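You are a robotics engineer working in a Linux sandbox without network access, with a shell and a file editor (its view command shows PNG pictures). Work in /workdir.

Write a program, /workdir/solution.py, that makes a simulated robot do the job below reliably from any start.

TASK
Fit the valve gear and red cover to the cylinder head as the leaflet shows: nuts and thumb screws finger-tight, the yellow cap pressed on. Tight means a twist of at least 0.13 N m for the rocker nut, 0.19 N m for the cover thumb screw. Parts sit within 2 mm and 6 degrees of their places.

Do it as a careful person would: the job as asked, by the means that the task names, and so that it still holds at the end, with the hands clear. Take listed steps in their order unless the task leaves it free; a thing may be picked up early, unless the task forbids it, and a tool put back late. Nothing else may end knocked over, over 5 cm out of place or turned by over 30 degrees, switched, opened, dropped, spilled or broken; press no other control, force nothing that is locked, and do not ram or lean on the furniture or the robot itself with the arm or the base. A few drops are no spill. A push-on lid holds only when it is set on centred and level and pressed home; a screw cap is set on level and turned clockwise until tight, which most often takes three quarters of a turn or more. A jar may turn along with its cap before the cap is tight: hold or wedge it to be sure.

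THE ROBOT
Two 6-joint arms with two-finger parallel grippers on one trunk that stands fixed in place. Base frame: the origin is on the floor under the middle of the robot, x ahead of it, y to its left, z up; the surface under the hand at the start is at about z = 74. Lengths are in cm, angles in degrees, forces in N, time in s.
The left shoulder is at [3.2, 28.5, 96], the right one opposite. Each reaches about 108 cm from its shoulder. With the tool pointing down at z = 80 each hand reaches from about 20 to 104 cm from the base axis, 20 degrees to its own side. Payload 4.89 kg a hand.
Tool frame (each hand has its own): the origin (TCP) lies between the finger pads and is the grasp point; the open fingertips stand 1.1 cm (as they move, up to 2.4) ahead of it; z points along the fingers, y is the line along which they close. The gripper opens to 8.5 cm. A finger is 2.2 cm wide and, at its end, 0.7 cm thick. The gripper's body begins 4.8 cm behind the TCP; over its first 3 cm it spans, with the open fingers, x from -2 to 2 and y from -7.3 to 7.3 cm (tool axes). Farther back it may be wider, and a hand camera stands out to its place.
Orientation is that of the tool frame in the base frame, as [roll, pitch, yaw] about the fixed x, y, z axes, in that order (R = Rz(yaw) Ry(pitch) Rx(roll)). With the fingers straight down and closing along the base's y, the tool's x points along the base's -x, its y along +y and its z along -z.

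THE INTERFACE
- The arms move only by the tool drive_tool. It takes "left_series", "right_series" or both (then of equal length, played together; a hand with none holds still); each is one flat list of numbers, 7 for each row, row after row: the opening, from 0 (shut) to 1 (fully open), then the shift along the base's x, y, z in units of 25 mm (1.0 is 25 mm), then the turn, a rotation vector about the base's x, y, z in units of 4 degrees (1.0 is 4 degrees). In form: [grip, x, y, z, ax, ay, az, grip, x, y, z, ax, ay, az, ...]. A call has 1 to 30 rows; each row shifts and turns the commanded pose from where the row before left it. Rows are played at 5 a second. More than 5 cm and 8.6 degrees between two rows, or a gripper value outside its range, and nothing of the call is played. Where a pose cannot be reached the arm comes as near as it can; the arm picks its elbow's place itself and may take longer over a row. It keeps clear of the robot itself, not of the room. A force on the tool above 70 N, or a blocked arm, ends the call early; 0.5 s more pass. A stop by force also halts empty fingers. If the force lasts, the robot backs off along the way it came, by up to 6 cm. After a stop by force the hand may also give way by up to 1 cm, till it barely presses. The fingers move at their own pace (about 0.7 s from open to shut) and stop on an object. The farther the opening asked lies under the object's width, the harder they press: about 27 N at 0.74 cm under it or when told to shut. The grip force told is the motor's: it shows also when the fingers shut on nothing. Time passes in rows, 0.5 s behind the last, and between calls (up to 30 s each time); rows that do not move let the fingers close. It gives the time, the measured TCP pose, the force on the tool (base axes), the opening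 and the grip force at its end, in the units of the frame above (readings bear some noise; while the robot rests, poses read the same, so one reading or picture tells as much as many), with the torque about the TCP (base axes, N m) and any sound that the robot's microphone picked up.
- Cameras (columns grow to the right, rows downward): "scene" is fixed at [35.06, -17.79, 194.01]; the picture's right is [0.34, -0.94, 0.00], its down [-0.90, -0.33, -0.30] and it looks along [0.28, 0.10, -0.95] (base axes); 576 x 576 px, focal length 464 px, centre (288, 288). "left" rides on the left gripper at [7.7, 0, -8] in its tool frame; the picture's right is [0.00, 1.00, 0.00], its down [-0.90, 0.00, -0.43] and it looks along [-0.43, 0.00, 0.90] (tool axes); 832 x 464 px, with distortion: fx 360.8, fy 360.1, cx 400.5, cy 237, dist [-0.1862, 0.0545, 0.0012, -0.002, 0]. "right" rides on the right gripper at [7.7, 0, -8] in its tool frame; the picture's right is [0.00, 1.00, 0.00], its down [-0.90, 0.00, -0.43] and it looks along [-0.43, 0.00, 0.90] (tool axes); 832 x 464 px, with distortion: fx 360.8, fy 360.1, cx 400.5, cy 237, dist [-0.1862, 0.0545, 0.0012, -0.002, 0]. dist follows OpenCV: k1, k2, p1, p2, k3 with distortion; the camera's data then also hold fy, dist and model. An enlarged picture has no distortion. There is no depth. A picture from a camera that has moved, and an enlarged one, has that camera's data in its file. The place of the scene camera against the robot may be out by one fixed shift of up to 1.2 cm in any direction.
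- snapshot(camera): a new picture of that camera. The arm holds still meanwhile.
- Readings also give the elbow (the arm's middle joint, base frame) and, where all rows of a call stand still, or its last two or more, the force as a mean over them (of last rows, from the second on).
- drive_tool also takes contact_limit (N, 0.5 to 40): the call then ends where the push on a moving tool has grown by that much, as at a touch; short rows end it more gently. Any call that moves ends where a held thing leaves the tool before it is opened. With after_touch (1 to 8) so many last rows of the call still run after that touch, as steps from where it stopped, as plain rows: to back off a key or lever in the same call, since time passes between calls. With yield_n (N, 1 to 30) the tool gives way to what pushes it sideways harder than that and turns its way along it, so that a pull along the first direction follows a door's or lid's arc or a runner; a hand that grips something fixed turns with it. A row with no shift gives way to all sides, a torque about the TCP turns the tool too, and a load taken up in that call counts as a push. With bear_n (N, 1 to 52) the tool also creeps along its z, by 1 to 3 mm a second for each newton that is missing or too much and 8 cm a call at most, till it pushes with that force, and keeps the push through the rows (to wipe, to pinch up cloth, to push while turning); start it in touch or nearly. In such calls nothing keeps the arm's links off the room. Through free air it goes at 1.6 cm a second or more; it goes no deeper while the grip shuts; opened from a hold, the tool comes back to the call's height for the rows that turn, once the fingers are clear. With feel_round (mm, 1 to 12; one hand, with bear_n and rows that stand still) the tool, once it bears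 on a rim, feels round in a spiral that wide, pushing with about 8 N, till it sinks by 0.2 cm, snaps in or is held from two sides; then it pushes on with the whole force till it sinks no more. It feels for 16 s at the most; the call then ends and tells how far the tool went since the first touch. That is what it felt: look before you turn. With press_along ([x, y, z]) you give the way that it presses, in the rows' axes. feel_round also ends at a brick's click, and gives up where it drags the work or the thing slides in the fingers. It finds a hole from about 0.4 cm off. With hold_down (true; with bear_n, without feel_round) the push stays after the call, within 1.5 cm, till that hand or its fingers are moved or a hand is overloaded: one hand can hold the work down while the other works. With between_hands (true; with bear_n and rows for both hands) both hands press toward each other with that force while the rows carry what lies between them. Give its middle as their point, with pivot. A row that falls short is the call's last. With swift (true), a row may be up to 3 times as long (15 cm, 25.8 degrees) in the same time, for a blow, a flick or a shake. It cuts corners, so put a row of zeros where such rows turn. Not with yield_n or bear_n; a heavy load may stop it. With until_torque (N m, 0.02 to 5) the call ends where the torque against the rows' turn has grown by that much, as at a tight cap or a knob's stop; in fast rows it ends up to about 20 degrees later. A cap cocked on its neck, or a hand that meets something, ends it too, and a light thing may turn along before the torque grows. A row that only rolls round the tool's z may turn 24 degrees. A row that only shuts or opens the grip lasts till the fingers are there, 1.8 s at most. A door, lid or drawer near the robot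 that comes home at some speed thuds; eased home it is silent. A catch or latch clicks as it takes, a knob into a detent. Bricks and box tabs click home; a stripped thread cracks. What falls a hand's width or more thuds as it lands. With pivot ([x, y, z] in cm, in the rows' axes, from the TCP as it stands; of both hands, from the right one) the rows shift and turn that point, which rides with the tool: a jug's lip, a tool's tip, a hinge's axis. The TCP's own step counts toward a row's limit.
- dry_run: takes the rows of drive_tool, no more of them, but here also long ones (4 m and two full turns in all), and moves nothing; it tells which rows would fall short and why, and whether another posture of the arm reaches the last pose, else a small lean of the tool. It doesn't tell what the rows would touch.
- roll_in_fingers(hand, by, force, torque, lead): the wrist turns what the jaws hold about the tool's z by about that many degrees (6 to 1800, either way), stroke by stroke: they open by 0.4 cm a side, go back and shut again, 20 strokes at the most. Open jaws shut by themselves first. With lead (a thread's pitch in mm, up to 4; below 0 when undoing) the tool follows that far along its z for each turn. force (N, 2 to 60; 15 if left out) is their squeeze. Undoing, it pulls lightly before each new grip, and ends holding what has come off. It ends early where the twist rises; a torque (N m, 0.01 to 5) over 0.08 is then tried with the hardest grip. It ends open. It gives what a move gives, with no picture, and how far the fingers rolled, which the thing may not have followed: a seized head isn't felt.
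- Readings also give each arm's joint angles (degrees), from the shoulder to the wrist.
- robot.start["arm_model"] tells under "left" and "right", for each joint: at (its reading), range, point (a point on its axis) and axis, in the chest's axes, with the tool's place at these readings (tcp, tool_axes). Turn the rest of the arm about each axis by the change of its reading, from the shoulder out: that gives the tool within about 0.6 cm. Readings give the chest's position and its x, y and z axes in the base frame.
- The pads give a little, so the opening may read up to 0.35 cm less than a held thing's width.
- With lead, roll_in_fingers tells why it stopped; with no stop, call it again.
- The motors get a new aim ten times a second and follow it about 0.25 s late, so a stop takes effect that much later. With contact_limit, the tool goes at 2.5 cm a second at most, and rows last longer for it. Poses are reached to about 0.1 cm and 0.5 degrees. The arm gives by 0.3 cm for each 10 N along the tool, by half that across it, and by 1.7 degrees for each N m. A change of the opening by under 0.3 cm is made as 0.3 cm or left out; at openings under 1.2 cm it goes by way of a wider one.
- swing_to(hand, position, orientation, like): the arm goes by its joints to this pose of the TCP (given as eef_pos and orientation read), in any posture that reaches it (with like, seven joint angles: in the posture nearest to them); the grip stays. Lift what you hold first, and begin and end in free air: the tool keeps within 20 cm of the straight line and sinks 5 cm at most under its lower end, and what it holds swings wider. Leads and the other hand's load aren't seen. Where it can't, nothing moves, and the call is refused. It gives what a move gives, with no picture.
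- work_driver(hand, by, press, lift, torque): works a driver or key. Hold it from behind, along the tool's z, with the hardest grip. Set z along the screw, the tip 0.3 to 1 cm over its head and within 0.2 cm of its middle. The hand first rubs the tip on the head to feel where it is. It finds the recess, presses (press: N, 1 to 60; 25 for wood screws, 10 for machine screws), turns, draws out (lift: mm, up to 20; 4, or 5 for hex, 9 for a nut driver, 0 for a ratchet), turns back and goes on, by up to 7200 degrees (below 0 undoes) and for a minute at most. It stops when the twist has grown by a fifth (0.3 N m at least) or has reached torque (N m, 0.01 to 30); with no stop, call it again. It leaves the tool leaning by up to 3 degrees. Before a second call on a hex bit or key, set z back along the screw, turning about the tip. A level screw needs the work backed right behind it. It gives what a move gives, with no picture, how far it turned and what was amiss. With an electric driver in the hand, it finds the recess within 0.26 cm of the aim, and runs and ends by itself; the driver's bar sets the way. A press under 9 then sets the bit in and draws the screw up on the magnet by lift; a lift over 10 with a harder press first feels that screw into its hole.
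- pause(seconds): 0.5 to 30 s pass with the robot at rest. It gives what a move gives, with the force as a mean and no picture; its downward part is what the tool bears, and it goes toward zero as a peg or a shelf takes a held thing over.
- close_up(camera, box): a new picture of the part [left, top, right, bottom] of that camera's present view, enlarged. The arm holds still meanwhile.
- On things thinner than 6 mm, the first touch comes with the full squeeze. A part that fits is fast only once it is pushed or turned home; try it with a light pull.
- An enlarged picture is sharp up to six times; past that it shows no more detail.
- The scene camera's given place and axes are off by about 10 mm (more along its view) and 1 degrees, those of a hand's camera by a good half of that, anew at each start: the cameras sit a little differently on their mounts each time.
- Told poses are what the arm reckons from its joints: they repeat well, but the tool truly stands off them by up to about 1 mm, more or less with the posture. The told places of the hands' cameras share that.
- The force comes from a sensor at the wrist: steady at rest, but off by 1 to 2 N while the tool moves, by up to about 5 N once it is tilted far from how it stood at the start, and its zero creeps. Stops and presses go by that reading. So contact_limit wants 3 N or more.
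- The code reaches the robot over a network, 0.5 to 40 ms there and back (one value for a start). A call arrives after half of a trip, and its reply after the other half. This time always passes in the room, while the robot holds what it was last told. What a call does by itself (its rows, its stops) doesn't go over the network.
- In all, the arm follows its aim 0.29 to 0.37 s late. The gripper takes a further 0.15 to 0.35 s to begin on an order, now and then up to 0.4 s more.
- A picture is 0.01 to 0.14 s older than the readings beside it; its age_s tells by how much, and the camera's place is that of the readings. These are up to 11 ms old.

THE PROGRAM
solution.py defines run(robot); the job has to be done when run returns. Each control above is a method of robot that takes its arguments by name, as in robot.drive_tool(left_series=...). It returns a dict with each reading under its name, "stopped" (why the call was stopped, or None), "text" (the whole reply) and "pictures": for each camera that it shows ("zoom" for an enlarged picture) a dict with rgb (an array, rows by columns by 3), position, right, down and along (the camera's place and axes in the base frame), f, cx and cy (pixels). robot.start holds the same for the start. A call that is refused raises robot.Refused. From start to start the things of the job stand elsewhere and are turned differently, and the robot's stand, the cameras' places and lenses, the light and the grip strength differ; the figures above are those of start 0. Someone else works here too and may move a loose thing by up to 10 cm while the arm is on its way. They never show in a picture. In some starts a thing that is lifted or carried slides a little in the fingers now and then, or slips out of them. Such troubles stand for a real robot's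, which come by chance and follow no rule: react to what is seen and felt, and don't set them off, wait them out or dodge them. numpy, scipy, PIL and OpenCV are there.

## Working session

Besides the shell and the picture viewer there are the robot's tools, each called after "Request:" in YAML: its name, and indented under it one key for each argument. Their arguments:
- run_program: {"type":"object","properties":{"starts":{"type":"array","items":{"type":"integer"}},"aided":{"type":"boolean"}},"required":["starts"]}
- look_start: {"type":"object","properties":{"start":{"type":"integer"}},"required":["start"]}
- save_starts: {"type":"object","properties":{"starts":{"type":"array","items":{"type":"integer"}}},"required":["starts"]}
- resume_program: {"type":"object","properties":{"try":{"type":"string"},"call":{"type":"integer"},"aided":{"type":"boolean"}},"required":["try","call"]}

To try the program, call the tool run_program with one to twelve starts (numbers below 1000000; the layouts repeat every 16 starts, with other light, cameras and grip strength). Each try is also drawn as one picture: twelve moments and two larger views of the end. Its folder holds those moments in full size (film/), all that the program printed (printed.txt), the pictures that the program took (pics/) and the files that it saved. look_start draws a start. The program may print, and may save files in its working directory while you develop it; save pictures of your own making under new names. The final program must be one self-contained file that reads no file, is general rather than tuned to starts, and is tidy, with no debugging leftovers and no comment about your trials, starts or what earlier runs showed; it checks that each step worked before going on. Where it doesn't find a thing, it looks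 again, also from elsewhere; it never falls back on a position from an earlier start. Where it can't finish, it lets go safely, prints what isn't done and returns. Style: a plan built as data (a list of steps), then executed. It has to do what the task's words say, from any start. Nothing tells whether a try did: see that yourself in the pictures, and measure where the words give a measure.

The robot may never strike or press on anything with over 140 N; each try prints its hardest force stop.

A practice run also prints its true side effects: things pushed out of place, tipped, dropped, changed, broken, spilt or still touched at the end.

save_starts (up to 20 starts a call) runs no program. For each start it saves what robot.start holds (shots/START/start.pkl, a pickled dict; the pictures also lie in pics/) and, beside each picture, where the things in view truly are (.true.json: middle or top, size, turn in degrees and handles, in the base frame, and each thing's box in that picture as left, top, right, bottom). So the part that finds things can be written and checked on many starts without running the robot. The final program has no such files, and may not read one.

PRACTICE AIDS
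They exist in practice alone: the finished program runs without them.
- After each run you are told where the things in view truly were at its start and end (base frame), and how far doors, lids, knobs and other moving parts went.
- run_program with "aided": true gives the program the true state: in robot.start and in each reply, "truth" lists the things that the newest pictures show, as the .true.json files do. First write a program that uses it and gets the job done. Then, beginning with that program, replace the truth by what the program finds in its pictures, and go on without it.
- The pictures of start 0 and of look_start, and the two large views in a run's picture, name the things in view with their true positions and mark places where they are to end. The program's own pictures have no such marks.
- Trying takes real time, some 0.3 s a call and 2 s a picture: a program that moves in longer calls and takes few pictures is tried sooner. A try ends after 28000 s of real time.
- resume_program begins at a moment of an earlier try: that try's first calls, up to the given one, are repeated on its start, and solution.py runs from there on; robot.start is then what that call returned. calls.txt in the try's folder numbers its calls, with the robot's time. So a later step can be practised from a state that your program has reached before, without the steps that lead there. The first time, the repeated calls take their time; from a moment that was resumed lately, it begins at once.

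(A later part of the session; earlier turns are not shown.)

Request:
run_program:
  starts: [10,3]
  aided: true

```text
start 10: the program crashed; ended at 0 s after 1 calls; force stops 0; side effects: none; picture: runs/013_start10/film.png
truly, at the start (base frame, cm): pushrod middle [83.4, 33.7, 78.2], turned -93.0 degrees; rocker arm middle [67.2, 12.2, 74.7], turned 87.0 degrees; pivot collar middle [53.2, 5.9, 74.5], turned 22.0 degrees; pushrod middle [83.2, 29.7, 78.2], turned -93.0 degrees; rocker arm middle [58.3, 25.9, 74.7], turned 103.0 degrees; pivot collar middle [67.1, 22.4, 74.5], turned -95.0 degrees; pushrod middle [83.0, 25.7, 78.2], turned -93.0 degrees; rocker arm middle [87.2, -16.9, 74.7], turned 39.0 degrees; pivot collar middle [76.1, 21.7, 74.5], turned 51.0 degrees; pushrod middle [82.8, 21.7, 78.2], turned -93.0 degrees; rocker arm middle [103.8, 21.4, 74.7], turned -51.0 degrees; pivot collar middle [84.2, -4.9, 74.5], turned 27.0 degrees; rocker cover middle [83.1, -39.2, 78.9], turned 169.0 degrees; rocker nut middle [62.1, -22.7, 74.7], turned 48.0 degrees; rocker nut middle [57.9, -29.2, 74.7], turned -34.0 degrees; rocker nut middle [63.9, -32.3, 74.7], turned 111.0 degrees
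truly, at the end (base frame, cm): pushrod middle [83.4, 33.7, 78.2], turned -93.0 degrees; rocker arm middle [67.2, 12.2, 74.7], turned 87.0 degrees; pivot collar middle [53.2, 5.9, 74.5], turned 22.0 degrees; pushrod middle [83.2, 29.7, 78.2], turned -93.0 degrees; rocker arm middle [58.3, 25.9, 74.7], turned 103.0 degrees; pivot collar middle [67.1, 22.4, 74.5], turned -95.0 degrees; pushrod middle [83.0, 25.7, 78.2], turned -93.0 degrees; rocker arm middle [87.2, -16.9, 74.7], turned 39.0 degrees; pivot collar middle [76.1, 21.7, 74.5], turned 51.0 degrees; pushrod middle [82.8, 21.7, 78.2], turned -93.0 degrees; rocker arm middle [103.8, 21.4, 74.7], turned -51.0 degrees; pivot collar middle [84.2, -4.9, 74.5], turned 27.0 degrees; rocker cover middle [83.1, -39.2, 78.9], turned 169.0 degrees; rocker nut middle [62.1, -22.7, 74.7], turned 48.0 degrees; rocker nut middle [57.9, -29.2, 74.7], turned -34.0 degrees; rocker nut middle [63.9, -32.3, 74.7], turned 111.0 degrees
Traceback (most recent call last):
  File "solution.py", line 834, in run
    S=Scout(robot); TAG[0]='over'; S.find_head()
                                   ~~~~~~~~~~~^^
  File "solution.py", line 783, in find_head
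    self.travel(arm, Pose((x, y * arm.sign, 114), pointing_down(yaw * arm.sign)))
    ~~~~~~~~~~~^^^^^^^^^^^^^^^^^^^^^^^^^^^^^^^^^^^^^^^^^^^^^^^^^^^^^^^^^^^^^^^^^^
  File "solution.py", line 762, in travel
    self.follow(other, self.parking(other))
    ~~~~~~~~~~~^^^^^^^^^^^^^^^^^^^^^^^^^^^^
  File "solution.py", line 768, in follow
    if not arm.move(stop, step=3.0 if arm.load else 4.5, rest=1):
           ~~~~~~~~^^^^^^^^^^^^^^^^^^^^^^^^^^^^^^^^^^^^^^^^^^^^^
  File "solution.py", line 672, in move
    return self.drive(self.between(self.aim, goal, step) + [goal] * rest, **options)
           ~~~~~~~~~~^^^^^^^^^^^^^^^^^^^^^^^^^^^^^^^^^^^^^^^^^^^^^^^^^^^^^^^^^^^^^^^
  File "solution.py", line 662, in drive
    reply = self.robot.drive_tool(**{self.side + "_series": [float(value) for value in rows]}, **options)
Refused: 1.0011764705882353 is not a number from 0 to 1

start 3: the program crashed; ended at 0 s after 1 calls; force stops 0; side effects: none; picture: runs/013_start3/film.png
truly, at the start (base frame, cm): pushrod middle [63.2, 38.1, 78.2], turned -78.0 degrees; rocker arm middle [44.4, 7.7, 74.7], turned 78.0 degrees; pivot collar middle [68.2, 5.8, 74.5], turned -74.0 degrees; pushrod middle [64.0, 34.2, 78.2], turned -78.0 degrees; rocker arm middle [39.6, 16.9, 74.7], turned 103.0 degrees; pivot collar middle [52.1, 34.4, 74.5], turned 105.0 degrees; pushrod middle [64.9, 30.3, 78.2], turned -78.0 degrees; rocker arm middle [76.8, 35.0, 74.7], turned 108.0 degrees; pivot collar middle [46.5, 2.3, 74.5], turned -151.0 degrees; pushrod middle [65.7, 26.3, 78.2], turned -78.0 degrees; rocker arm middle [39.0, -0.1, 74.7], turned 75.0 degrees; pivot collar middle [55.4, 24.8, 74.5], turned 29.0 degrees; rocker cover middle [58.7, -31.9, 78.9], turned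 -3.0 degrees; rocker nut middle [49.1, -21.2, 74.7], turned -89.0 degrees; rocker nut middle [41.5, -9.2, 74.7], turned 158.0 degrees; rocker nut middle [44.6, -16.5, 74.7], turned 51.0 degrees
truly, at the end (base frame, cm): pushrod middle [63.2, 38.1, 78.2], turned -78.0 degrees; rocker arm middle [44.4, 7.7, 74.7], turned 78.0 degrees; pivot collar middle [68.2, 5.8, 74.5], turned -74.0 degrees; pushrod middle [64.0, 34.2, 78.2], turned -78.0 degrees; rocker arm middle [39.6, 16.9, 74.7], turned 103.0 degrees; pivot collar middle [52.1, 34.4, 74.5], turned 105.0 degrees; pushrod middle [64.9, 30.3, 78.2], turned -78.0 degrees; rocker arm middle [76.8, 35.0, 74.7], turned 108.0 degrees; pivot collar middle [46.5, 2.3, 74.5], turned -151.0 degrees; pushrod middle [65.7, 26.3, 78.2], turned -78.0 degrees; rocker arm middle [39.0, -0.1, 74.7], turned 75.0 degrees; pivot collar middle [55.4, 24.8, 74.5], turned 29.0 degrees; rocker cover middle [58.7, -31.9, 78.9], turned -3.0 degrees; rocker nut middle [49.1, -21.2, 74.7], turned -89.0 degrees; rocker nut middle [41.5, -9.2, 74.7], turned 158.0 degrees; rocker nut middle [44.6, -16.5, 74.7], turned 51.0 degrees
Traceback (most recent call last):
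  File "solution.py", line 834, in run
    S=Scout(robot); TAG[0]='over'; S.find_head()
                                   ~~~~~~~~~~~^^
  File "solution.py", line 783, in find_head
    self.travel(arm, Pose((x, y * arm.sign, 114), pointing_down(yaw * arm.sign)))
    ~~~~~~~~~~~^^^^^^^^^^^^^^^^^^^^^^^^^^^^^^^^^^^^^^^^^^^^^^^^^^^^^^^^^^^^^^^^^^
  File "solution.py", line 762, in travel
    self.follow(other, self.parking(other))
    ~~~~~~~~~~~^^^^^^^^^^^^^^^^^^^^^^^^^^^^
  File "solution.py", line 768, in follow
    if not arm.move(stop, step=3.0 if arm.load else 4.5, rest=1):
           ~~~~~~~~^^^^^^^^^^^^^^^^^^^^^^^^^^^^^^^^^^^^^^^^^^^^^
  File "solution.py", line 672, in move
    return self.drive(self.between(self.aim, goal, step) + [goal] * rest, **options)
           ~~~~~~~~~~^^^^^^^^^^^^^^^^^^^^^^^^^^^^^^^^^^^^^^^^^^^^^^^^^^^^^^^^^^^^^^^
  File "solution.py", line 662, in drive
    reply = self.robot.drive_tool(**{self.side + "_series": [float(value) for value in rows]}, **options)
Refused: 1.0035294117647058 is not a number from 0 to 1
```

```bash
cd /workdir; ls; ls src dev runs; wc -l src/*.py dev/*.py; cat src/10_geometry.py src/20_shapes.py
```

```text
dev
pics
runs
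shots
solution.py
src
start0
view
dev:
base0.py
dbg.py
e1.py
e2.py
e3.py
e4.py
e5.py
e6.py
e7.py
e8.py
e9.py
fit0.py
geo0.py
kin.py
mont.py
o1.py
o2.py
off.py
sheet.py
t1.py
t10.py
t11.py
t2.py
t3.py
t4.py
t5.py
t6.py
t7.py
t8.py
t9.py
tr.py
tr2.py

runs:
002_start0
003_start2
004_start2
006_start2
007_start2
008_start18
008_start2
009_start2
010_start2
011_start2
013_start10
013_start3

src:
10_geometry.py
20_shapes.py
30_vision.py
40_arm.py
50_bench.py
60_robot.py
   96 src/10_geometry.py
  252 src/20_shapes.py
  222 src/30_vision.py
  128 src/40_arm.py
    9 src/50_bench.py
  111 src/60_robot.py
   73 dev/base0.py
   14 dev/dbg.py
   13 dev/e1.py
   25 dev/e2.py
   18 dev/e3.py
   18 dev/e4.py
   13 dev/e5.py
   28 dev/e6.py
   24 dev/e7.py
   53 dev/e8.py
    9 dev/e9.py
   54 dev/fit0.py
   21 dev/geo0.py
   14 dev/kin.py
   11 dev/mont.py
   11 dev/o1.py
   17 dev/o2.py
   40 dev/off.py
   16 dev/sheet.py
   26 dev/t1.py
    8 dev/t10.py
   33 dev/t11.py
   11 dev/t2.py
   27 dev/t3.py
   17 dev/t4.py
   19 dev/t5.py
    8 dev/t6.py
   18 dev/t7.py
   33 dev/t8.py
   13 dev/t9.py
   11 dev/tr.py
    5 dev/tr2.py
 1519 total
"""Fit the valve gear, the red cover and the yellow cap to the cylinder head.

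Everything is found by matching edge models to the pictures of the hand cameras, which are first
calibrated on the head itself. Lengths are in cm, angles in degrees, forces in N, twists in N m.
"""
from dataclasses import dataclass, field, replace
from functools import cached_property
from itertools import product
from typing import Callable

import cv2
import numpy as np
from scipy.spatial.transform import Rotation

TABLE = 74.0
X, Y, Z = np.eye(3)


class Trouble(Exception):
    """Something did not work out; the text says what."""


# ---------------------------------------------------------------- geometry

def turn(vector):
    """The rotation matrix for a rotation vector in degrees."""
    return Rotation.from_rotvec(np.array(vector, float), degrees=True).as_matrix()


def turn_vector(matrix):
    return Rotation.from_matrix(matrix).as_rotvec(degrees=True)


def unit(vector):
    return vector / np.linalg.norm(vector)


def angle_between(a, b):
    return np.degrees(np.arctan2(np.linalg.norm(np.cross(a, b)), a @ b))


def turn_onto(a, b):
    """The shortest rotation that takes direction a to direction b."""
    return turn(unit(np.cross(a, b) + 1e-12) * angle_between(a, b))


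def wrap(angle, period=360):
    return (angle + period / 2) % period - period / 2


def grid(*axes):
    return np.stack(np.meshgrid(*axes, indexing="ij"), -1).reshape(-1, len(axes))


def span(low, high, step):
    """Evenly spaced values from low to high, at most step apart."""
    return np.linspace(low, high, int(np.ceil((high - low) / step - 1e-6)) + 1)


class Pose:
    """A frame with origin p and axes R; @ composes frames and carries points."""

    def __init__(self, p=(0, 0, 0), R=np.eye(3)):
        self.p, self.R = np.array(p, float), R

    def __matmul__(self, other):
        if isinstance(other, Pose):
            return Pose(self @ other.p, self.R @ other.R)
        return np.asarray(other) @ self.R.T + self.p

    def inverse(self):
        return Pose(-self.p @ self.R, self.R.T)

    def shifted(self, shift):
        return Pose(self.p + shift, self.R)

    def raised(self, height):
        return self.shifted(height * Z)

    def turned(self, matrix, about):
        return Pose(about + matrix @ (self.p - about), matrix @ self.R)

    @property
    def axis(self):
        return self.R[:, 2]

    @property
    def yaw(self):
        return np.degrees(np.arctan2(-self.R[0, 1], self.R[1, 1]))


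def pointing_down(yaw, tilt=0):
    """Tool axes; yaw 0 has the camera on the robot's side, tilt swings the fingers toward it."""
    return turn(yaw * Z) @ turn(tilt * Y) @ np.diag([-1.0, 1, -1])


# ---------------------------------------------------------------- what the things look like
# An edge sample is a row of: point, tangent, the normals of the two faces that meet there (it
# shows if either faces the camera), and for the rim of a round body its radius and bearing.

MAT, GREY, WARM, RED = 1, 2, 3, 4       # tints; warm are brass, wood and yellow


def edge_rows(points, tangents, face, wall):
    """Samples of a level edge on a top (face 1) or bottom (-1), with an outer wall or without."""
    faces = np.tile(face * Z, (len(points), 1))
    walls = np.cross(tangents, Z) if wall else faces
    return np.c_[points, tangents, faces, walls, np.zeros((len(points), 2))]


def circle(radius, z, at=(0, 0), face=1, wall=False, arc=(0, 360), count=20):
    angles = np.radians(arc[0] + (arc[1] - arc[0]) * (np.arange(count) + 0.5) / count)
    outward = np.c_[np.cos(angles), np.sin(angles), np.zeros(count)]
    return edge_rows([*at, z] + radius * outward, np.cross(Z, outward), face, wall)


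def line(a, b, face=1, wall=False, count=10):
    a, b = np.array(a, float), np.array(b, float)
    points = a + (b - a) * (np.arange(count)[:, None] + 0.5) / count
    return edge_rows(points, np.tile(unit(b - a), (count, 1)), face, wall)


def polygon(corners, z, face=1, wall=False, spacing=0.25):
    return np.vstack([line([*a, z], [*b, z], face, wall, round(np.hypot(*np.subtract(b, a)) / spacing))
                      for a, b in zip(corners, np.roll(corners, -1, 0))])


def rectangle(x, y):
    return [(x, -y), (x, y), (-x, y), (-x, -y)]


def hexagon(flat):
    return [(turn((30 + 60 * k) * Z) @ X)[:2] * flat / np.cos(np.pi / 6) for k in range(6)]


def round_rim(radius, heights, bearings=(0, 180)):
    """The outline of a round body about the z axis: both sides of a barrel, or a ball's end."""
    return np.array([[0, 0, z, *Z, *X, *-X, radius, np.radians(bearing)]
                     for z in heights for bearing in bearings])


def box(x, y, z):
    return grid(x, y, z).astype(float)


def drum(radius, z, at=(0, 0)):
    return np.vstack([circle(radius, height, at, arc=(-22.5, 337.5), count=8)[:, :3] for height in z])


@dataclass(eq=False)
class Shape:
    name: str
    edges: np.ndarray
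    solids: list                        # the corner points of convex pieces
    tints: dict                         # tint -> points that show it
    symmetry: float = 360               # the turn about z after which it looks the same; 0 if round
    grip: np.ndarray = field(default_factory=lambda: np.zeros(3))   # the point to hold it by
    width: float = 0.0                  # between the fingers
    drop: float = 0.0                   # how far the fingertips reach below the grip point
    rests: tuple = ((np.eye(3), 0.0),)  # the ways it lies: axes, and height of the grip point

    @property
    def radius(self):
        return np.linalg.norm(self.edges[:, :3] - self.grip, axis=1).max()


@dataclass(eq=False)
class Thing:
    shape: Shape
    pose: Pose
    score: float = 0.0

    @property
    def point(self):
        return self.pose @ self.shape.grip


STATIONS = (-7.2, -2.4, 2.4, 7.2)       # along the head, whose frame lies in the middle of its deck
BOSSES = (-9.6, 9.6)
HOLE_X, STUD_X, VALVE_X = -2.8, -0.4, 3.2
DECK, STUD_TOP, BOSS_TOP = 5.8, 5.84, 1.21

HEAD = Shape(
    "cylinder head",
    edges=np.vstack(
        [rows for y in STATIONS for rows in (
            circle(0.635, 0, (HOLE_X, y)), circle(0.428, -0.19, (HOLE_X, y), count=14),
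            circle(0.34, STUD_TOP, (STUD_X, y), count=14),
            circle(1.255, 2.165, (VALVE_X, y), count=32), circle(0.313, 2.67, (VALVE_X, y), count=10))]
        + [rows for y in BOSSES for rows in (
            circle(0.805, BOSS_TOP, (0, y)), circle(0.683, BOSS_TOP, (0, y)), circle(0.307, 0.81, (0, y), count=10))]
        + [polygon(rectangle(6.4, 12), 0, spacing=0.55)]),
    solids=[box((-7.2, 7.2), (-12.8, 12.8), (-DECK, 0)), box((-4.5, 4.5), (-15.3, 15.3), (-DECK, -4.6))]
    + [solid for y in STATIONS for solid in (
        drum(0.4, (0, STUD_TOP), (STUD_X, y)), drum(0.95, (0, 2.5), (STUD_X, y)), drum(1.3, (0, 2.7), (VALVE_X, y)))]
    + [drum(0.8, (0, BOSS_TOP), (0, y)) for y in BOSSES],
    tints={GREY: grid((-6, -3, 0, 3, 6), span(-11.5, 11.5, 3), [0])}, rests=((np.eye(3), DECK),))

LEAFLET = Shape(
    "leaflet",
    edges=np.vstack([line((0, -21, 0.2), (0, 21, 0.2), count=60)]
                    + [line((0, y, 0.2), (9, y, 15.8), count=20) for y in (-21, 21)]),
    solids=[box((1.5 * k, 30 - 1.5 * k), (-21, 21), (0, 2.6 * (k + 1))) for k in range(10)],
    tints={GREY: grid([0.35], span(-20, 20, 2), [0.8]), MAT: grid([-1.5], span(-20, 20, 2), [0])})

BLOCK_HOLES = (-2, 2, 6, 10)
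BLOCK = Shape(
    "pushrod block",
    edges=np.vstack([polygon(rectangle(2.8, 12.15), 3.14, spacing=0.6)]
                    + [circle(0.53, 3.14, (0, y), count=10) for y in BLOCK_HOLES]
                    + [circle(0.4, 3.14, (0, y), count=10) for y in (-10, -6)]),
    solids=[box((-2.8, 2.8), (-12.15, 12.15), (0, 3.14))],
    tints={WARM: grid((-2, 2), span(-11, 11, 2), [3.14])})

PUSHROD = Shape(
    "pushrod",
    edges=np.vstack([round_rim(0.4, span(0.5, 6.7, 0.25)), round_rim(0.4, [6.8], span(15, 165, 15)),
                     round_rim(0.4, [0.4], span(195, 345, 15))]),
    solids=[drum(0.4, (1.8 * k, 1.8 * k + 1.8)) for k in range(4)],
    tints={GREY: grid([0], [0], span(0.5, 6.7, 0.5))},
    symmetry=0, grip=6.2 * Z, width=0.8, drop=0.9, rests=((turn(90 * Y), 0.4),))

ROCKER = Shape(
    "rocker",
    edges=np.vstack(
        [circle(1.1, 1.5, count=28), circle(0.435, 1.5, count=28), circle(0.35, 1.28, (-2.4, 0), count=10),
         circle(0.73, 1.07, (-2.4, 0), arc=(100, 260), count=10), circle(0.73, 1.07, (3.6, 0), arc=(-80, 80), count=10)]
        + [rows for side in (-1, 1) for rows in (
            line((-2.4, 0.73 * side, 1.07), (-1.0, 0.9 * side, 1.07), count=6),
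            line((3.6, 0.73 * side, 1.07), (1.0, 0.95 * side, 1.07), count=10))]),
    solids=[drum(1.2, (0, 1.5)), box((-3.2, 4.4), (-0.9, 0.9), (0, 1.2))],
    tints={GREY: grid((-1.6, 1.6, 2.4, 3.2), (-0.3, 0.3), [1.07]), WARM: grid([-2.4], (-0.12, 0.12), [1.3])},
    grip=0.85 * Z, width=2.4, drop=0.6, rests=((np.eye(3), 0.85),))

COLLAR = Shape(
    "collar",
    edges=np.vstack([circle(1.0, 0.91, wall=True, count=28), circle(0.56, 1.0), circle(0.45, 0.87),
                     circle(1.0, 0.09, face=-1, wall=True, count=28), round_rim(1.0, (0.25, 0.5, 0.75))]),
    solids=[drum(1.0, (0, 1.0))],
    tints={WARM: circle(0.76, 0.95, count=12)[:, :3]},
    symmetry=0, grip=0.6 * Z, width=2.0, drop=0.4, rests=((np.eye(3), 0.6),))

NUT = Shape(
    "nut",
    edges=np.vstack([polygon(hexagon(0.85), 1.3, wall=True), polygon(hexagon(0.767), 1.4),
                     circle(0.427, 1.4, count=36)]),
    solids=[drum(0.95, (0, 1.4))],
    tints={GREY: circle(0.62, 1.4, count=12)[:, :3]},
    symmetry=60, grip=0.8 * Z, width=1.7, drop=0.55, rests=((np.eye(3), 0.8),))

COVER = Shape(
    "cover",
    edges=np.vstack(
        [circle(1.55, 9.8, count=28), circle(1.28, 9.8, count=28), polygon(rectangle(5.68, 11.1), 7.05, spacing=0.9)]
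        + [rows for y in BOSSES for rows in (
            circle(0.94, 7.5, (0, y), count=14), circle(0.586, 7.5, (0, y), count=14), circle(0.32, 7.18, (0, y), count=10))]
        + [line((side * x + rim, -8, 7.37), (side * x + rim, 8, 7.37), count=12)
           for side, x, rim in product((-1, 1), (2.8, 3.6, 4.4), (-0.135, 0.135))]),
    solids=[box((-5.8, 5.8), (-11.2, 11.2), (0, 7.4)), drum(1.65, (0, 9.8))],
    tints={RED: grid((-2, 2, -5.1, 5.1), span(-9, 9, 3), [7.3])},
    symmetry=180, grip=8.7 * Z, width=3.3, drop=1.1, rests=((np.eye(3), 8.7),))

SCREW = Shape(
    "thumb screw",
    edges=np.vstack([round_rim(0.275, span(0.7, 7.0, 0.25)), round_rim(1.36, span(7.9, 8.75, 0.17)),
                     round_rim(0.15, [0.17], span(210, 330, 30)),
                     circle(1.33, 8.9, wall=True, count=24), circle(1.33, 7.75, face=-1, wall=True, count=24)]),
    solids=[drum(1.4, (7.3, 8.95))] + [drum(0.3, (1.8 * k, 1.8 * k + 1.9)) for k in range(4)],
    tints={GREY: np.vstack([grid([0], [0], span(1, 6.5, 0.5)), circle(0.6, 8.33, count=8)[:, :3]])},
    symmetry=0, grip=8.33 * Z, width=2.7, drop=1.15, rests=((turn(81.7 * Y), 1.38),))

CAP = Shape(
    "cap",
    edges=np.vstack([circle(2.1, 1.9, count=40), circle(2.25, 1.75, wall=True, count=40),
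                     circle(2.25, 0.0, face=-1, wall=True, count=40), round_rim(2.25, (0.4, 0.9, 1.4))]),
    solids=[drum(2.25, (0, 1.9))],
    tints={WARM: circle(1.4, 1.9, count=12)[:, :3]},
    symmetry=0, grip=1.1 * Z, width=4.5, drop=0.75, rests=((np.eye(3), 1.1),))


# ---------------------------------------------------------------- the gripper and what is in its way

def finger_reach(opening):
    """How far the fingertips stand ahead of the TCP."""
    return np.interp(opening, (0, 2.5, 4, 6, 8.5), (2.4, 2.35, 2.2, 1.9, 1.1))


def finger_boxes(opening):
    tip, half = finger_reach(opening), opening / 2
    return [(x, (side * half, side * (half + thick)), (tip - back, tip - front))
            for side in (-1, 1)
            for x, thick, front, back in (((-1.1, 1.1), 0.7, 0, 3.9), ((-1.1, 1.1), 1.4, 0.65, 3.9),
                                          ((-1.45, 1.45), 3.45, 3.7, 7))]


HAND_BOXES = (((-2.3, 2.3), (-7.5, 7.5), (-10, -4.8)), ((-4.2, 4.2), (-4.2, 4.2), (-17, -10)),
              ((-5.9, -3), (-2, 2), (-12.8, -8.1)), ((3, 10.4), (-1.8, 1.8), (-12.2, -7.6)))


def skin(boxes, step):
    """Points all over the faces of some boxes."""
    faces = []
    for limits in boxes:
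        axes = [span(*sorted(pair), step) for pair in limits]
        faces += [grid(*axes[:k], axes[k][[0, -1]], *axes[k + 1:]) for k in range(3)]
    return np.unique(np.vstack(faces).round(3), axis=0)


HAND_SKIN = skin(HAND_BOXES, 1.5)


def gripper_skin(opening):
    return np.vstack([skin(finger_boxes(opening), 0.75), HAND_SKIN])


class Obstacles:
    """Things as eight-sided columns that stand on the table."""

    def __init__(self, things):
        normals, offsets, tops, bounds = [], [], [], []
        for thing in things:
            sides = circle(1, 0, arc=(thing.pose.yaw - 22.5, thing.pose.yaw + 337.5), count=8)[:, :2]
            for solid in thing.shape.solids:
                corners = thing.pose @ solid
                normals.append(sides)
                offsets.append((corners[:, :2] @ sides.T).max(0))
                bounds.append([corners.min(0), corners.max(0)])
        self.normals, self.offsets = np.reshape(normals, (-1, 8, 2)), np.reshape(offsets, (-1, 8))
        self.low, self.high = np.reshape(bounds, (-1, 2, 3)).transpose(1, 0, 2)

    def gaps(self, points, most=3.0):
        """Each point's distance from the nearest column (below 0 inside), counted up to most."""
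        gaps = np.full(len(points), most)
        if not len(points):
            return gaps
        near = np.all(self.high + most > points.min(0), 1) & np.all((self.low - most < points.max(0))[:, :2], 1)
        for normals, offsets, top in zip(self.normals[near], self.offsets[near], self.high[near, 2]):
            low = np.flatnonzero(points[:, 2] < top + most)
            beside = (points[low, :2] @ normals.T - offsets).max(1)
            gaps[low] = np.minimum(gaps[low], np.maximum(beside, points[low, 2] - top))
        return gaps

    def in_sight(self, points, eye):
        """Which points can be seen from the eye."""
        rays = (eye - points) / (eye[2] - points[:, 2:])
        return np.all([self.gaps(points + rise * rays, 0.1) > 0 for rise in span(0.4, 10, 0.8)], 0)
```

```bash
cd /workdir; cat src/30_vision.py src/40_arm.py
```

```text
# ---------------------------------------------------------------- seeing
# Places and directions in a picture are complex numbers, column + i row.

class View:
    """An undistorted picture from a hand's camera."""

    def __init__(self, picture, arm):
        self.arm, self.rgb = arm, np.asarray(picture["rgb"])
        self.f, self.centre = picture["f"], complex(picture["cx"], picture["cy"])
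        axes = Rotation.from_matrix(np.c_[picture["right"], picture["down"], picture["along"]])
        self.tool = Pose(arm.pose.p, axes.as_matrix() @ CAMERA.R.T)
        self.levels = {}
        self.free = np.zeros(self.rgb.shape[:2], np.uint8)      # neither border nor finger
        self.free[3:-3, 3:-3] = 1
        for limits in finger_boxes(arm.opening):
            places, _ = self.project(self.tool @ box(*limits))
            hull = cv2.convexHull(np.c_[places.real, places.imag].round().astype(np.int32))
            cv2.fillConvexPoly(self.free, hull, 0)
            cv2.polylines(self.free, [hull], True, 0, max(1, round(self.f / 80)))

    @property
    def camera(self):
        return self.tool @ self.arm.mount

    def project(self, points):
        """Where points lie in the picture, and whether they show there."""
        x, y, depth = np.moveaxis(self.camera.inverse() @ points, -1, 0)
        places = self.f * (x + 1j * y) / np.maximum(depth, 1) + self.centre
        return places, lookup(self.free, places) > 0

    def trace(self, edges, axes, origins, camera=None):
        """Places, normals and visibility of a shape's edges, a row for each origin; and px per cm."""
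        camera = (camera or self.camera).inverse()
        edges = edges.astype(np.float32)
        points, tangents, face, wall = (edges[:, k:k + 3] @ (camera.R @ axes).T.astype(np.float32) for k in (0, 3, 6, 9))
        origins = (camera @ origins).astype(np.float32)
        x, y, depth = (origins[:, k, None] + points[:, k] for k in range(3))
        depth = np.maximum(depth, 1)
        rays = (x + 1j * y) / depth
        along = tangents[:, 0] + 1j * tangents[:, 1] - rays * tangents[:, 2]
        length = np.abs(along) + 1e-9
        normals = along / length * np.exp(1j * (edges[:, 13] - np.pi / 2)).astype(np.complex64)
        scale = np.float32(self.f) / depth
        places = np.float32(self.f) * rays + np.complex64(self.centre) + edges[:, 12] * scale * normals
        facing = np.minimum(*(origins @ normal.T + (points * normal).sum(1) for normal in (face, wall))) < 0
        return places, normals, facing & (length > 0.15) & (lookup(self.free, places) > 0), scale

    def level(self, pixels):
        """The picture shrunk by about so many pixels: the factor, its log colours, its edge directions."""
        shrink = 2 ** (max(0, round(2 * np.log2(pixels))) / 2)
        if shrink not in self.levels:
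            small = cv2.resize(self.rgb, None, fx=1 / shrink, fy=1 / shrink, interpolation=cv2.INTER_AREA)
            logs = np.log(cv2.GaussianBlur(small.astype(np.float32), (0, 0), 0.7) + 25)
            slope = cv2.Scharr(logs, -1, 1, 0, scale=1 / 32) + 1j * cv2.Scharr(logs, -1, 0, 1, scale=1 / 32)
            doubled, strength = (slope ** 2).mean(2), (np.abs(slope) ** 2).mean(2)
            real, imag, strength = (cv2.GaussianBlur(part, (0, 0), 0.8) for part in (doubled.real, doubled.imag, strength))
            self.levels[shrink] = logs, (real + 1j * imag) / (strength + 0.025 ** 2)
        return shrink, *self.levels[shrink]

    def chroma(self):
        """Red and blue against green, as logarithms."""
        logs = np.log(cv2.GaussianBlur(self.rgb.astype(np.float32), (0, 0), max(1, self.f / 800)) + 5)
        return logs[..., ::2] - logs[..., 1:2]

    def mat_chroma(self):
        """The commonest colour on the bench in front of the robot."""
        places, shown = self.project(grid(span(45, 80, 0.5), span(-35, 35, 0.5), [TABLE]))
        counts, *bins = np.histogram2d(*lookup(self.chroma(), places[shown]).T, bins=[np.arange(-0.6, 0.6, 0.01)] * 2)
        peak = np.unravel_index(cv2.GaussianBlur(counts, (0, 0), 3).argmax(), counts.shape)
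        return np.array([axis[index] + 0.005 for axis, index in zip(bins, peak)])

    @cached_property
    def tints(self):
        """Each pixel's tint, judged against the colour of the mat; 0 where it is hidden."""
        red, blue = (self.chroma() - self.arm.mat).transpose(2, 0, 1)
        tints = np.select([(red > 0.6) & (blue > -0.3), blue < -0.22, red + 0.5 * blue > 0.1], [RED, WARM, GREY], MAT)
        return (tints * self.free).astype(np.uint8)

    def edge_offsets(self, places, normals, reach):
        """How far along each normal the best edge lies within reach pixels, and how clear it is."""
        shrink, logs, _ = self.level(reach / 5)
        steps = np.arange(-np.ceil(reach / shrink) - 1, np.ceil(reach / shrink) + 1.1, 0.5)
        probes = ((places + 0.5 + 0.5j) / shrink - 0.5 - 0.5j)[:, None] + steps * normals[:, None]
        profile = sum(cv2.remap(logs, strip.real.astype(np.float32), strip.imag.astype(np.float32),
                                cv2.INTER_LINEAR, borderMode=cv2.BORDER_REPLICATE)
                      for strip in (probes + 1j * side * normals[:, None] for side in (-2, 0, 2))) / 3
        slope = np.linalg.norm(np.diff(np.exp(profile / 2), axis=1), axis=2)
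        slope, steps = slope[:, 1:] + slope[:, :-1], steps[1:-1]
        before, here, after = slope[:, :-2], slope[:, 1:-1], slope[:, 2:]
        merit = here * ((here >= before) & (here > after)) * np.exp(-(steps[1:-1] * shrink / reach) ** 2)
        best = np.arange(len(places)), merit.argmax(1)
        vertex = 0.25 * (before - after)[best] / np.minimum((before - 2 * here + after)[best], -1e-6)
        return (steps[1:-1][best[1]] + np.clip(vertex, -0.5, 0.5)) * shrink, np.clip(merit[best] / 0.5, 0, 1) ** 2


def lookup(image, places):
    rows = np.clip(places.imag + 0.5, 0, image.shape[0] - 1).astype(np.int32)
    columns = np.clip(places.real + 0.5, 0, image.shape[1] - 1).astype(np.int32)
    return image[rows, columns]


def match(views, shape, turns, spots, blur, obstacles=None):
    """How well a shape agrees with the views, for each turn with its grip point at each spot.

    Gives the agreement of the edges and that of the worst matched tint, both from 0 to 1.
    """
    sums = np.zeros((2, 1 + len(shape.tints), len(turns), len(spots)))
    for view in views:
        shown = np.ones(len(spots), bool)
        if obstacles:
            shown = view.project(spots)[1]
            shown[shown] = obstacles.in_sight(spots[shown], view.camera.p)
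        if not shown.any():
            continue
        depth = np.median((view.camera.inverse() @ spots[shown])[:, 2])
        shrink, _, directions = view.level(blur * view.f / max(depth, 1) / 1.2)
        for chunk, (k, axes) in product(np.array_split(np.flatnonzero(shown), 1 + shown.sum() // 1500), enumerate(turns)):
            origins = spots[chunk] - axes @ shape.grip
            places, normals, visible, _ = view.trace(shape.edges, axes, origins)
            found = lookup(directions, (places + 0.5 + 0.5j) / shrink - 0.5 - 0.5j)
            sums[:, 0, k, chunk] += ((found * normals.conj() ** 2).real * visible).sum(1), visible.sum(1)
            for row, (tint, probes) in enumerate(shape.tints.items(), 1):
                seen = lookup(view.tints, view.project(origins[:, None] + probes @ axes.T)[0])
                sums[:, row, k, chunk] += (seen == tint).sum(1), (seen > 0).sum(1)
    return sums[0, 0] / np.maximum(sums[1, 0], 0.4 * len(shape.edges)), (sums[0, 1:] / np.maximum(sums[1, 1:], 1)).min(0)


def refine(views, edges, pose, spread, reaches, mount_spread=None, prior=None):
    """Fit a pose to the edges in the views; reaches (cm) are the searches from coarse to fine.

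    The spread (3 shifts, 3 turns) says how far the pose may lie from the prior. With a
    mount_spread the camera's mount is fitted too, and kept.
    """
    arm, mount = views[0].arm, views[0].arm.mount
    prior = prior or pose
    spread = np.r_[spread, np.zeros(6) if mount_spread is None else mount_spread]
    free = np.flatnonzero(spread)
    state = np.r_[pose.p - prior.p, turn_vector(pose.R @ prior.R.T), np.zeros(6)]

    def traced(values):
        axes, remount = turn(values[3:6]) @ prior.R, Pose(values[6:9], turn(values[9:]))
        return [[part[0] for part in view.trace(edges, axes, prior.p[None] + values[:3], view.camera @ remount)]
                for view in views]

    for reach in reaches:
        here, nudged = traced(state), [traced(state + 0.02 * np.eye(12)[k]) for k in free]
        slopes, offsets, weights, widths = [], [], [], []
        for index, (view, (places, normals, visible, scale)) in enumerate(zip(views, here)):
            if not visible.any():
                continue
            places, normals, scale = places[visible], normals[visible], scale[visible]
            pixels = max(reach * scale.mean(), 2.0)
            offset, weight = view.edge_offsets(places, normals, pixels)
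            moves = np.array([other[index][0][visible] - places for other in nudged]) / 0.02
            slopes.append(((moves * normals.conj()).real / scale).T)
            offsets.append(offset / scale)
            weights.append(weight / (0.025 ** 2 + (0.6 / scale) ** 2))
            widths.append(pixels / scale)
        if not slopes:
            break
        slopes, offsets, weights, widths = map(np.concatenate, (slopes, offsets, weights, widths))
        change = np.zeros(len(free))
        for share in (1, 0.5, 0.33, 0.33):
            trust = weights / (1 + ((offsets - slopes @ change) / (share * widths)) ** 2) ** 2
            change = np.linalg.solve(slopes.T @ (slopes * trust[:, None]) + np.diag(spread[free] ** -2.0),
                                     slopes.T @ (trust * offsets) - state[free] / spread[free] ** 2)
        state[free] += change
    arm.mount = mount @ Pose(state[6:9], turn(state[9:]))
    return Pose(prior.p + state[:3], turn(state[3:6]) @ prior.R)


def sketch(shape, count):
    """The shape with at most so many edge samples."""
    return replace(shape, edges=shape.edges[np.unique(np.linspace(0, len(shape.edges) - 1, count).astype(int))])


def yaw_step(shape, step):
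    """The turn that moves the shape's ends by about one step."""
    return min(15, np.degrees(1.3 * step / shape.radius))


def best_poses(views, shape, turns, spots, step, most, obstacles=None):
    """The best few matches among the turns and spots, well apart from each other."""
    edges, tints = match(views, sketch(shape, 120), turns, spots, 0.6 * step, obstacles)
    scores = edges * (0.3 + 0.7 * tints)
    best, found = scores.max(0), []
    for _ in range(most):
        index = best.argmax()
        axes = turns[scores[:, index].argmax()]
        found.append(Thing(shape, Pose(spots[index] - axes @ shape.grip, axes), best[index]))
        best[np.linalg.norm(spots - spots[index], axis=1) < 3.5 * step] = -1
    return found


def search(views, shape, places, step, most, obstacles=None, yaw_limit=180):
    """The best few matches for a shape that rests on the table at one of the places (x, y)."""
    found = []
    for rest, height in shape.rests:
        limit = min(yaw_limit, shape.symmetry / 2 if rest[2, 2] > 0.99 else 180)
        turns = [turn(yaw * Z) @ rest for yaw in span(-limit, limit, yaw_step(shape, step))]
        spots = np.c_[places, np.full(len(places), TABLE + height)]
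        found += best_poses(views, shape, turns, spots, step, most, obstacles)
    return sorted(found, key=lambda thing: -thing.score)


def home_in(views, thing, step, finest, width=3):
    """Better a match on ever finer level grids around it."""
    while step >= finest:
        turns = [turn(k * yaw_step(thing.shape, step) * Z) @ thing.pose.R for k in range(-2, 3)]
        if not thing.shape.symmetry and abs(thing.pose.axis[2]) > 0.99:
            turns = [thing.pose.R]
        offsets = step * np.arange(-width, width + 1)
        thing = best_poses(views, thing.shape, turns, thing.point + grid(offsets, offsets, [0]), step, 1)[0]
        step, width = step / 2, 3
    return thing


def judge(views, thing, blur=0.05):
    """How well a thing's edges and tints agree with the views."""
    return [part[0, 0] for part in match(views, thing.shape, [thing.pose.R], thing.point[None], blur)]


# ---------------------------------------------------------------- the arms

CAMERA = Pose((7.7, 0, -8), turn(-25.5 * Y) @ turn(90 * Z))     # as mounted, in the tool frame
PICTURE = np.array([832, 464])
FULL_OPENING = 8.5
BALL = np.array([unit(p) for p in grid(*[(-1, 0, 1)] * 3) if p.any()])


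class Arm:
    """One arm with its gripper and its camera."""

    TOOL, WRIST, OFFSET, REACH = 24.2, 10.0, 13.4, 81.3

    def __init__(self, robot, side):
        self.robot, self.side = robot, side
        self.sign = 1 if side == "left" else -1
        chest = Pose(robot.start["chest position"], np.array(robot.start["chest axes"]).T)
        self.shoulder = chest @ robot.start["arm_model"][side]["point"][0]
        self.mount = CAMERA
        self.mat = None                 # the mat's colour in this camera
        self.read(robot.start, retake=True)
        self.asked = self.opening
        self.load = None                # what the hand holds, placed in the tool frame

    def read(self, reply, retake=False):
        """Note the readings of a reply; retake if the call has chosen its own last pose."""
        turned = Rotation.from_euler("xyz", reply[self.side + "_orientation"], degrees=True)
        self.pose = Pose(reply[self.side + "_eef_pos"], turned.as_matrix())
        self.force = np.array(reply[self.side + "_wrist_force"])
        self.moment = np.array(reply[self.side + "_moment"])
        self.opening = reply[self.side + "_grip_width"]
        self.stopped = reply["stopped"]
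        self.aim = self.pose if retake else Pose(self.pose.p, self.aim.R)

    # ---- kinematics

    def wrist(self, p, axis):
        """The centres of the three wrist joints, from the tool back, for a TCP and a tool axis."""
        last = p - self.TOOL * axis
        x, y, _ = last - self.shoulder
        heading = np.arctan2(y, x) + self.sign * np.arcsin(min(1, self.OFFSET / np.hypot(x, y)))
        across = np.array([-np.sin(heading), np.cos(heading), 0])
        middle = last - self.WRIST * unit(np.cross(axis, across))
        return last, middle, middle + self.sign * self.OFFSET * across

    def roll(self, pose):
        """The angle of the last joint."""
        last, middle, _ = self.wrist(pose.p, pose.axis)
        x, y, _ = (last - middle) @ pose.R
        return np.degrees(np.arctan2(-y, -x))

    def rolled(self, p, axis, roll):
        """The pose with this TCP, tool axis and angle of the last joint."""
        last, middle, _ = self.wrist(p, axis)
        x = turn(-roll * axis) @ unit(middle - last)
        return Pose(p, np.c_[x, np.cross(axis, x), axis])

    def slack(self, pose):
        """How much farther the arm could stretch; below 0 if it cannot take this pose."""
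        _, middle, first = self.wrist(pose.p, pose.axis)
        if abs(self.roll(pose)) > 170 or abs(unit(first - middle) @ pose.axis) > 0.92:
            return -1.0
        stretch = np.linalg.norm(first - self.shoulder)
        return min(self.REACH - stretch, stretch - 20)

    def body(self, pose, skin_points):
        """Points all over the gripper and the wrist."""
        return np.vstack([pose @ skin_points] + [joint + 7 * BALL for joint in self.wrist(pose.p, pose.axis)])

    def between(self, a, b, step):
        """Poses along the straight way from a to b that keep the last joint within its range."""
        rolls = np.array([self.roll(a), self.roll(b)])
        swing = np.hypot(rolls[1] - rolls[0], angle_between(a.axis, b.axis))
        swing = max(swing, np.linalg.norm(turn_vector(b.R @ a.R.T)))
        distance = np.linalg.norm(b.p - a.p)
        count = max(1, int(np.ceil(max(distance / step, (swing + min(swing, 1.5 * distance)) / 7.5))))
        shares = np.arange(1, count + 1) / count
        if swing < 1:
            return [Pose(a.p + share * (b.p - a.p), b.R) for share in shares]
        return [self.rolled(a.p + share * (b.p - a.p), unit(a.axis + share * (b.axis - a.axis)),
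                            rolls @ (1 - share, share)) for share in shares]

    # ---- motion

    def drive(self, poses, **options):
        """Go through the poses, one a row. Tells whether the arm got to the end."""
        for first in range(0, len(poses), 30):
            rows, before = [], self.aim if first == 0 else poses[first - 1]
            for pose in poses[first:first + 30]:
                rows += [self.asked / FULL_OPENING, *(pose.p - before.p) / 2.5, *turn_vector(pose.R @ before.R.T) / 4]
                before = pose
            reply = self.robot.drive_tool(**{self.side + "_series": [float(value) for value in rows]}, **options)
            self.aim = before
            self.read(reply, retake=bool(reply["stopped"]) or "bear_n" in options)
            if self.stopped:
                return False
        return True

    def move(self, goal, step=4.0, rest=0, **options):
        """Go straight to a pose, step cm a row, and stand still there for some rows."""
        goal = Pose(self.aim.p + np.round(goal.p - self.aim.p, 1), goal.R)
        return self.drive(self.between(self.aim, goal, step) + [goal] * rest, **options)

    def set_opening(self, opening):
        self.asked = float(np.clip(opening, 0, FULL_OPENING))
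        self.drive([self.aim])

    # ---- camera

    def aimed(self, point, distance, axes):
        """The pose with these tool axes from which the camera sees the point, clear of the fingers."""
        sight = (Pose(R=axes) @ self.mount) @ (distance * unit(Z - 0.15 * Y))
        return Pose(point - sight, axes)

    def look(self, point=None, size=None):
        """A picture of so many cm around a point, or of all that the camera sees above the fingers."""
        corners = np.array([90, 0, 710, 346])
        if point is not None:
            x, y, depth = (self.pose @ self.mount).inverse() @ point
            square = (x * x + y * y) / depth ** 2
            centre = 360.5 * np.array([x, y]) / depth * (1 - 0.186 * square + 0.0545 * square ** 2) + (400.5, 237)
            half = PICTURE / 2 * np.clip(360.5 * size / depth / PICTURE[1], 1 / 6, 1)
            centre = np.clip(centre, half, PICTURE - half)
            corners = np.r_[centre - half, centre + half]
        reply = self.robot.close_up(camera=self.side, box=[float(value) for value in corners])
        return View(reply["pictures"]["zoom"], self)
```

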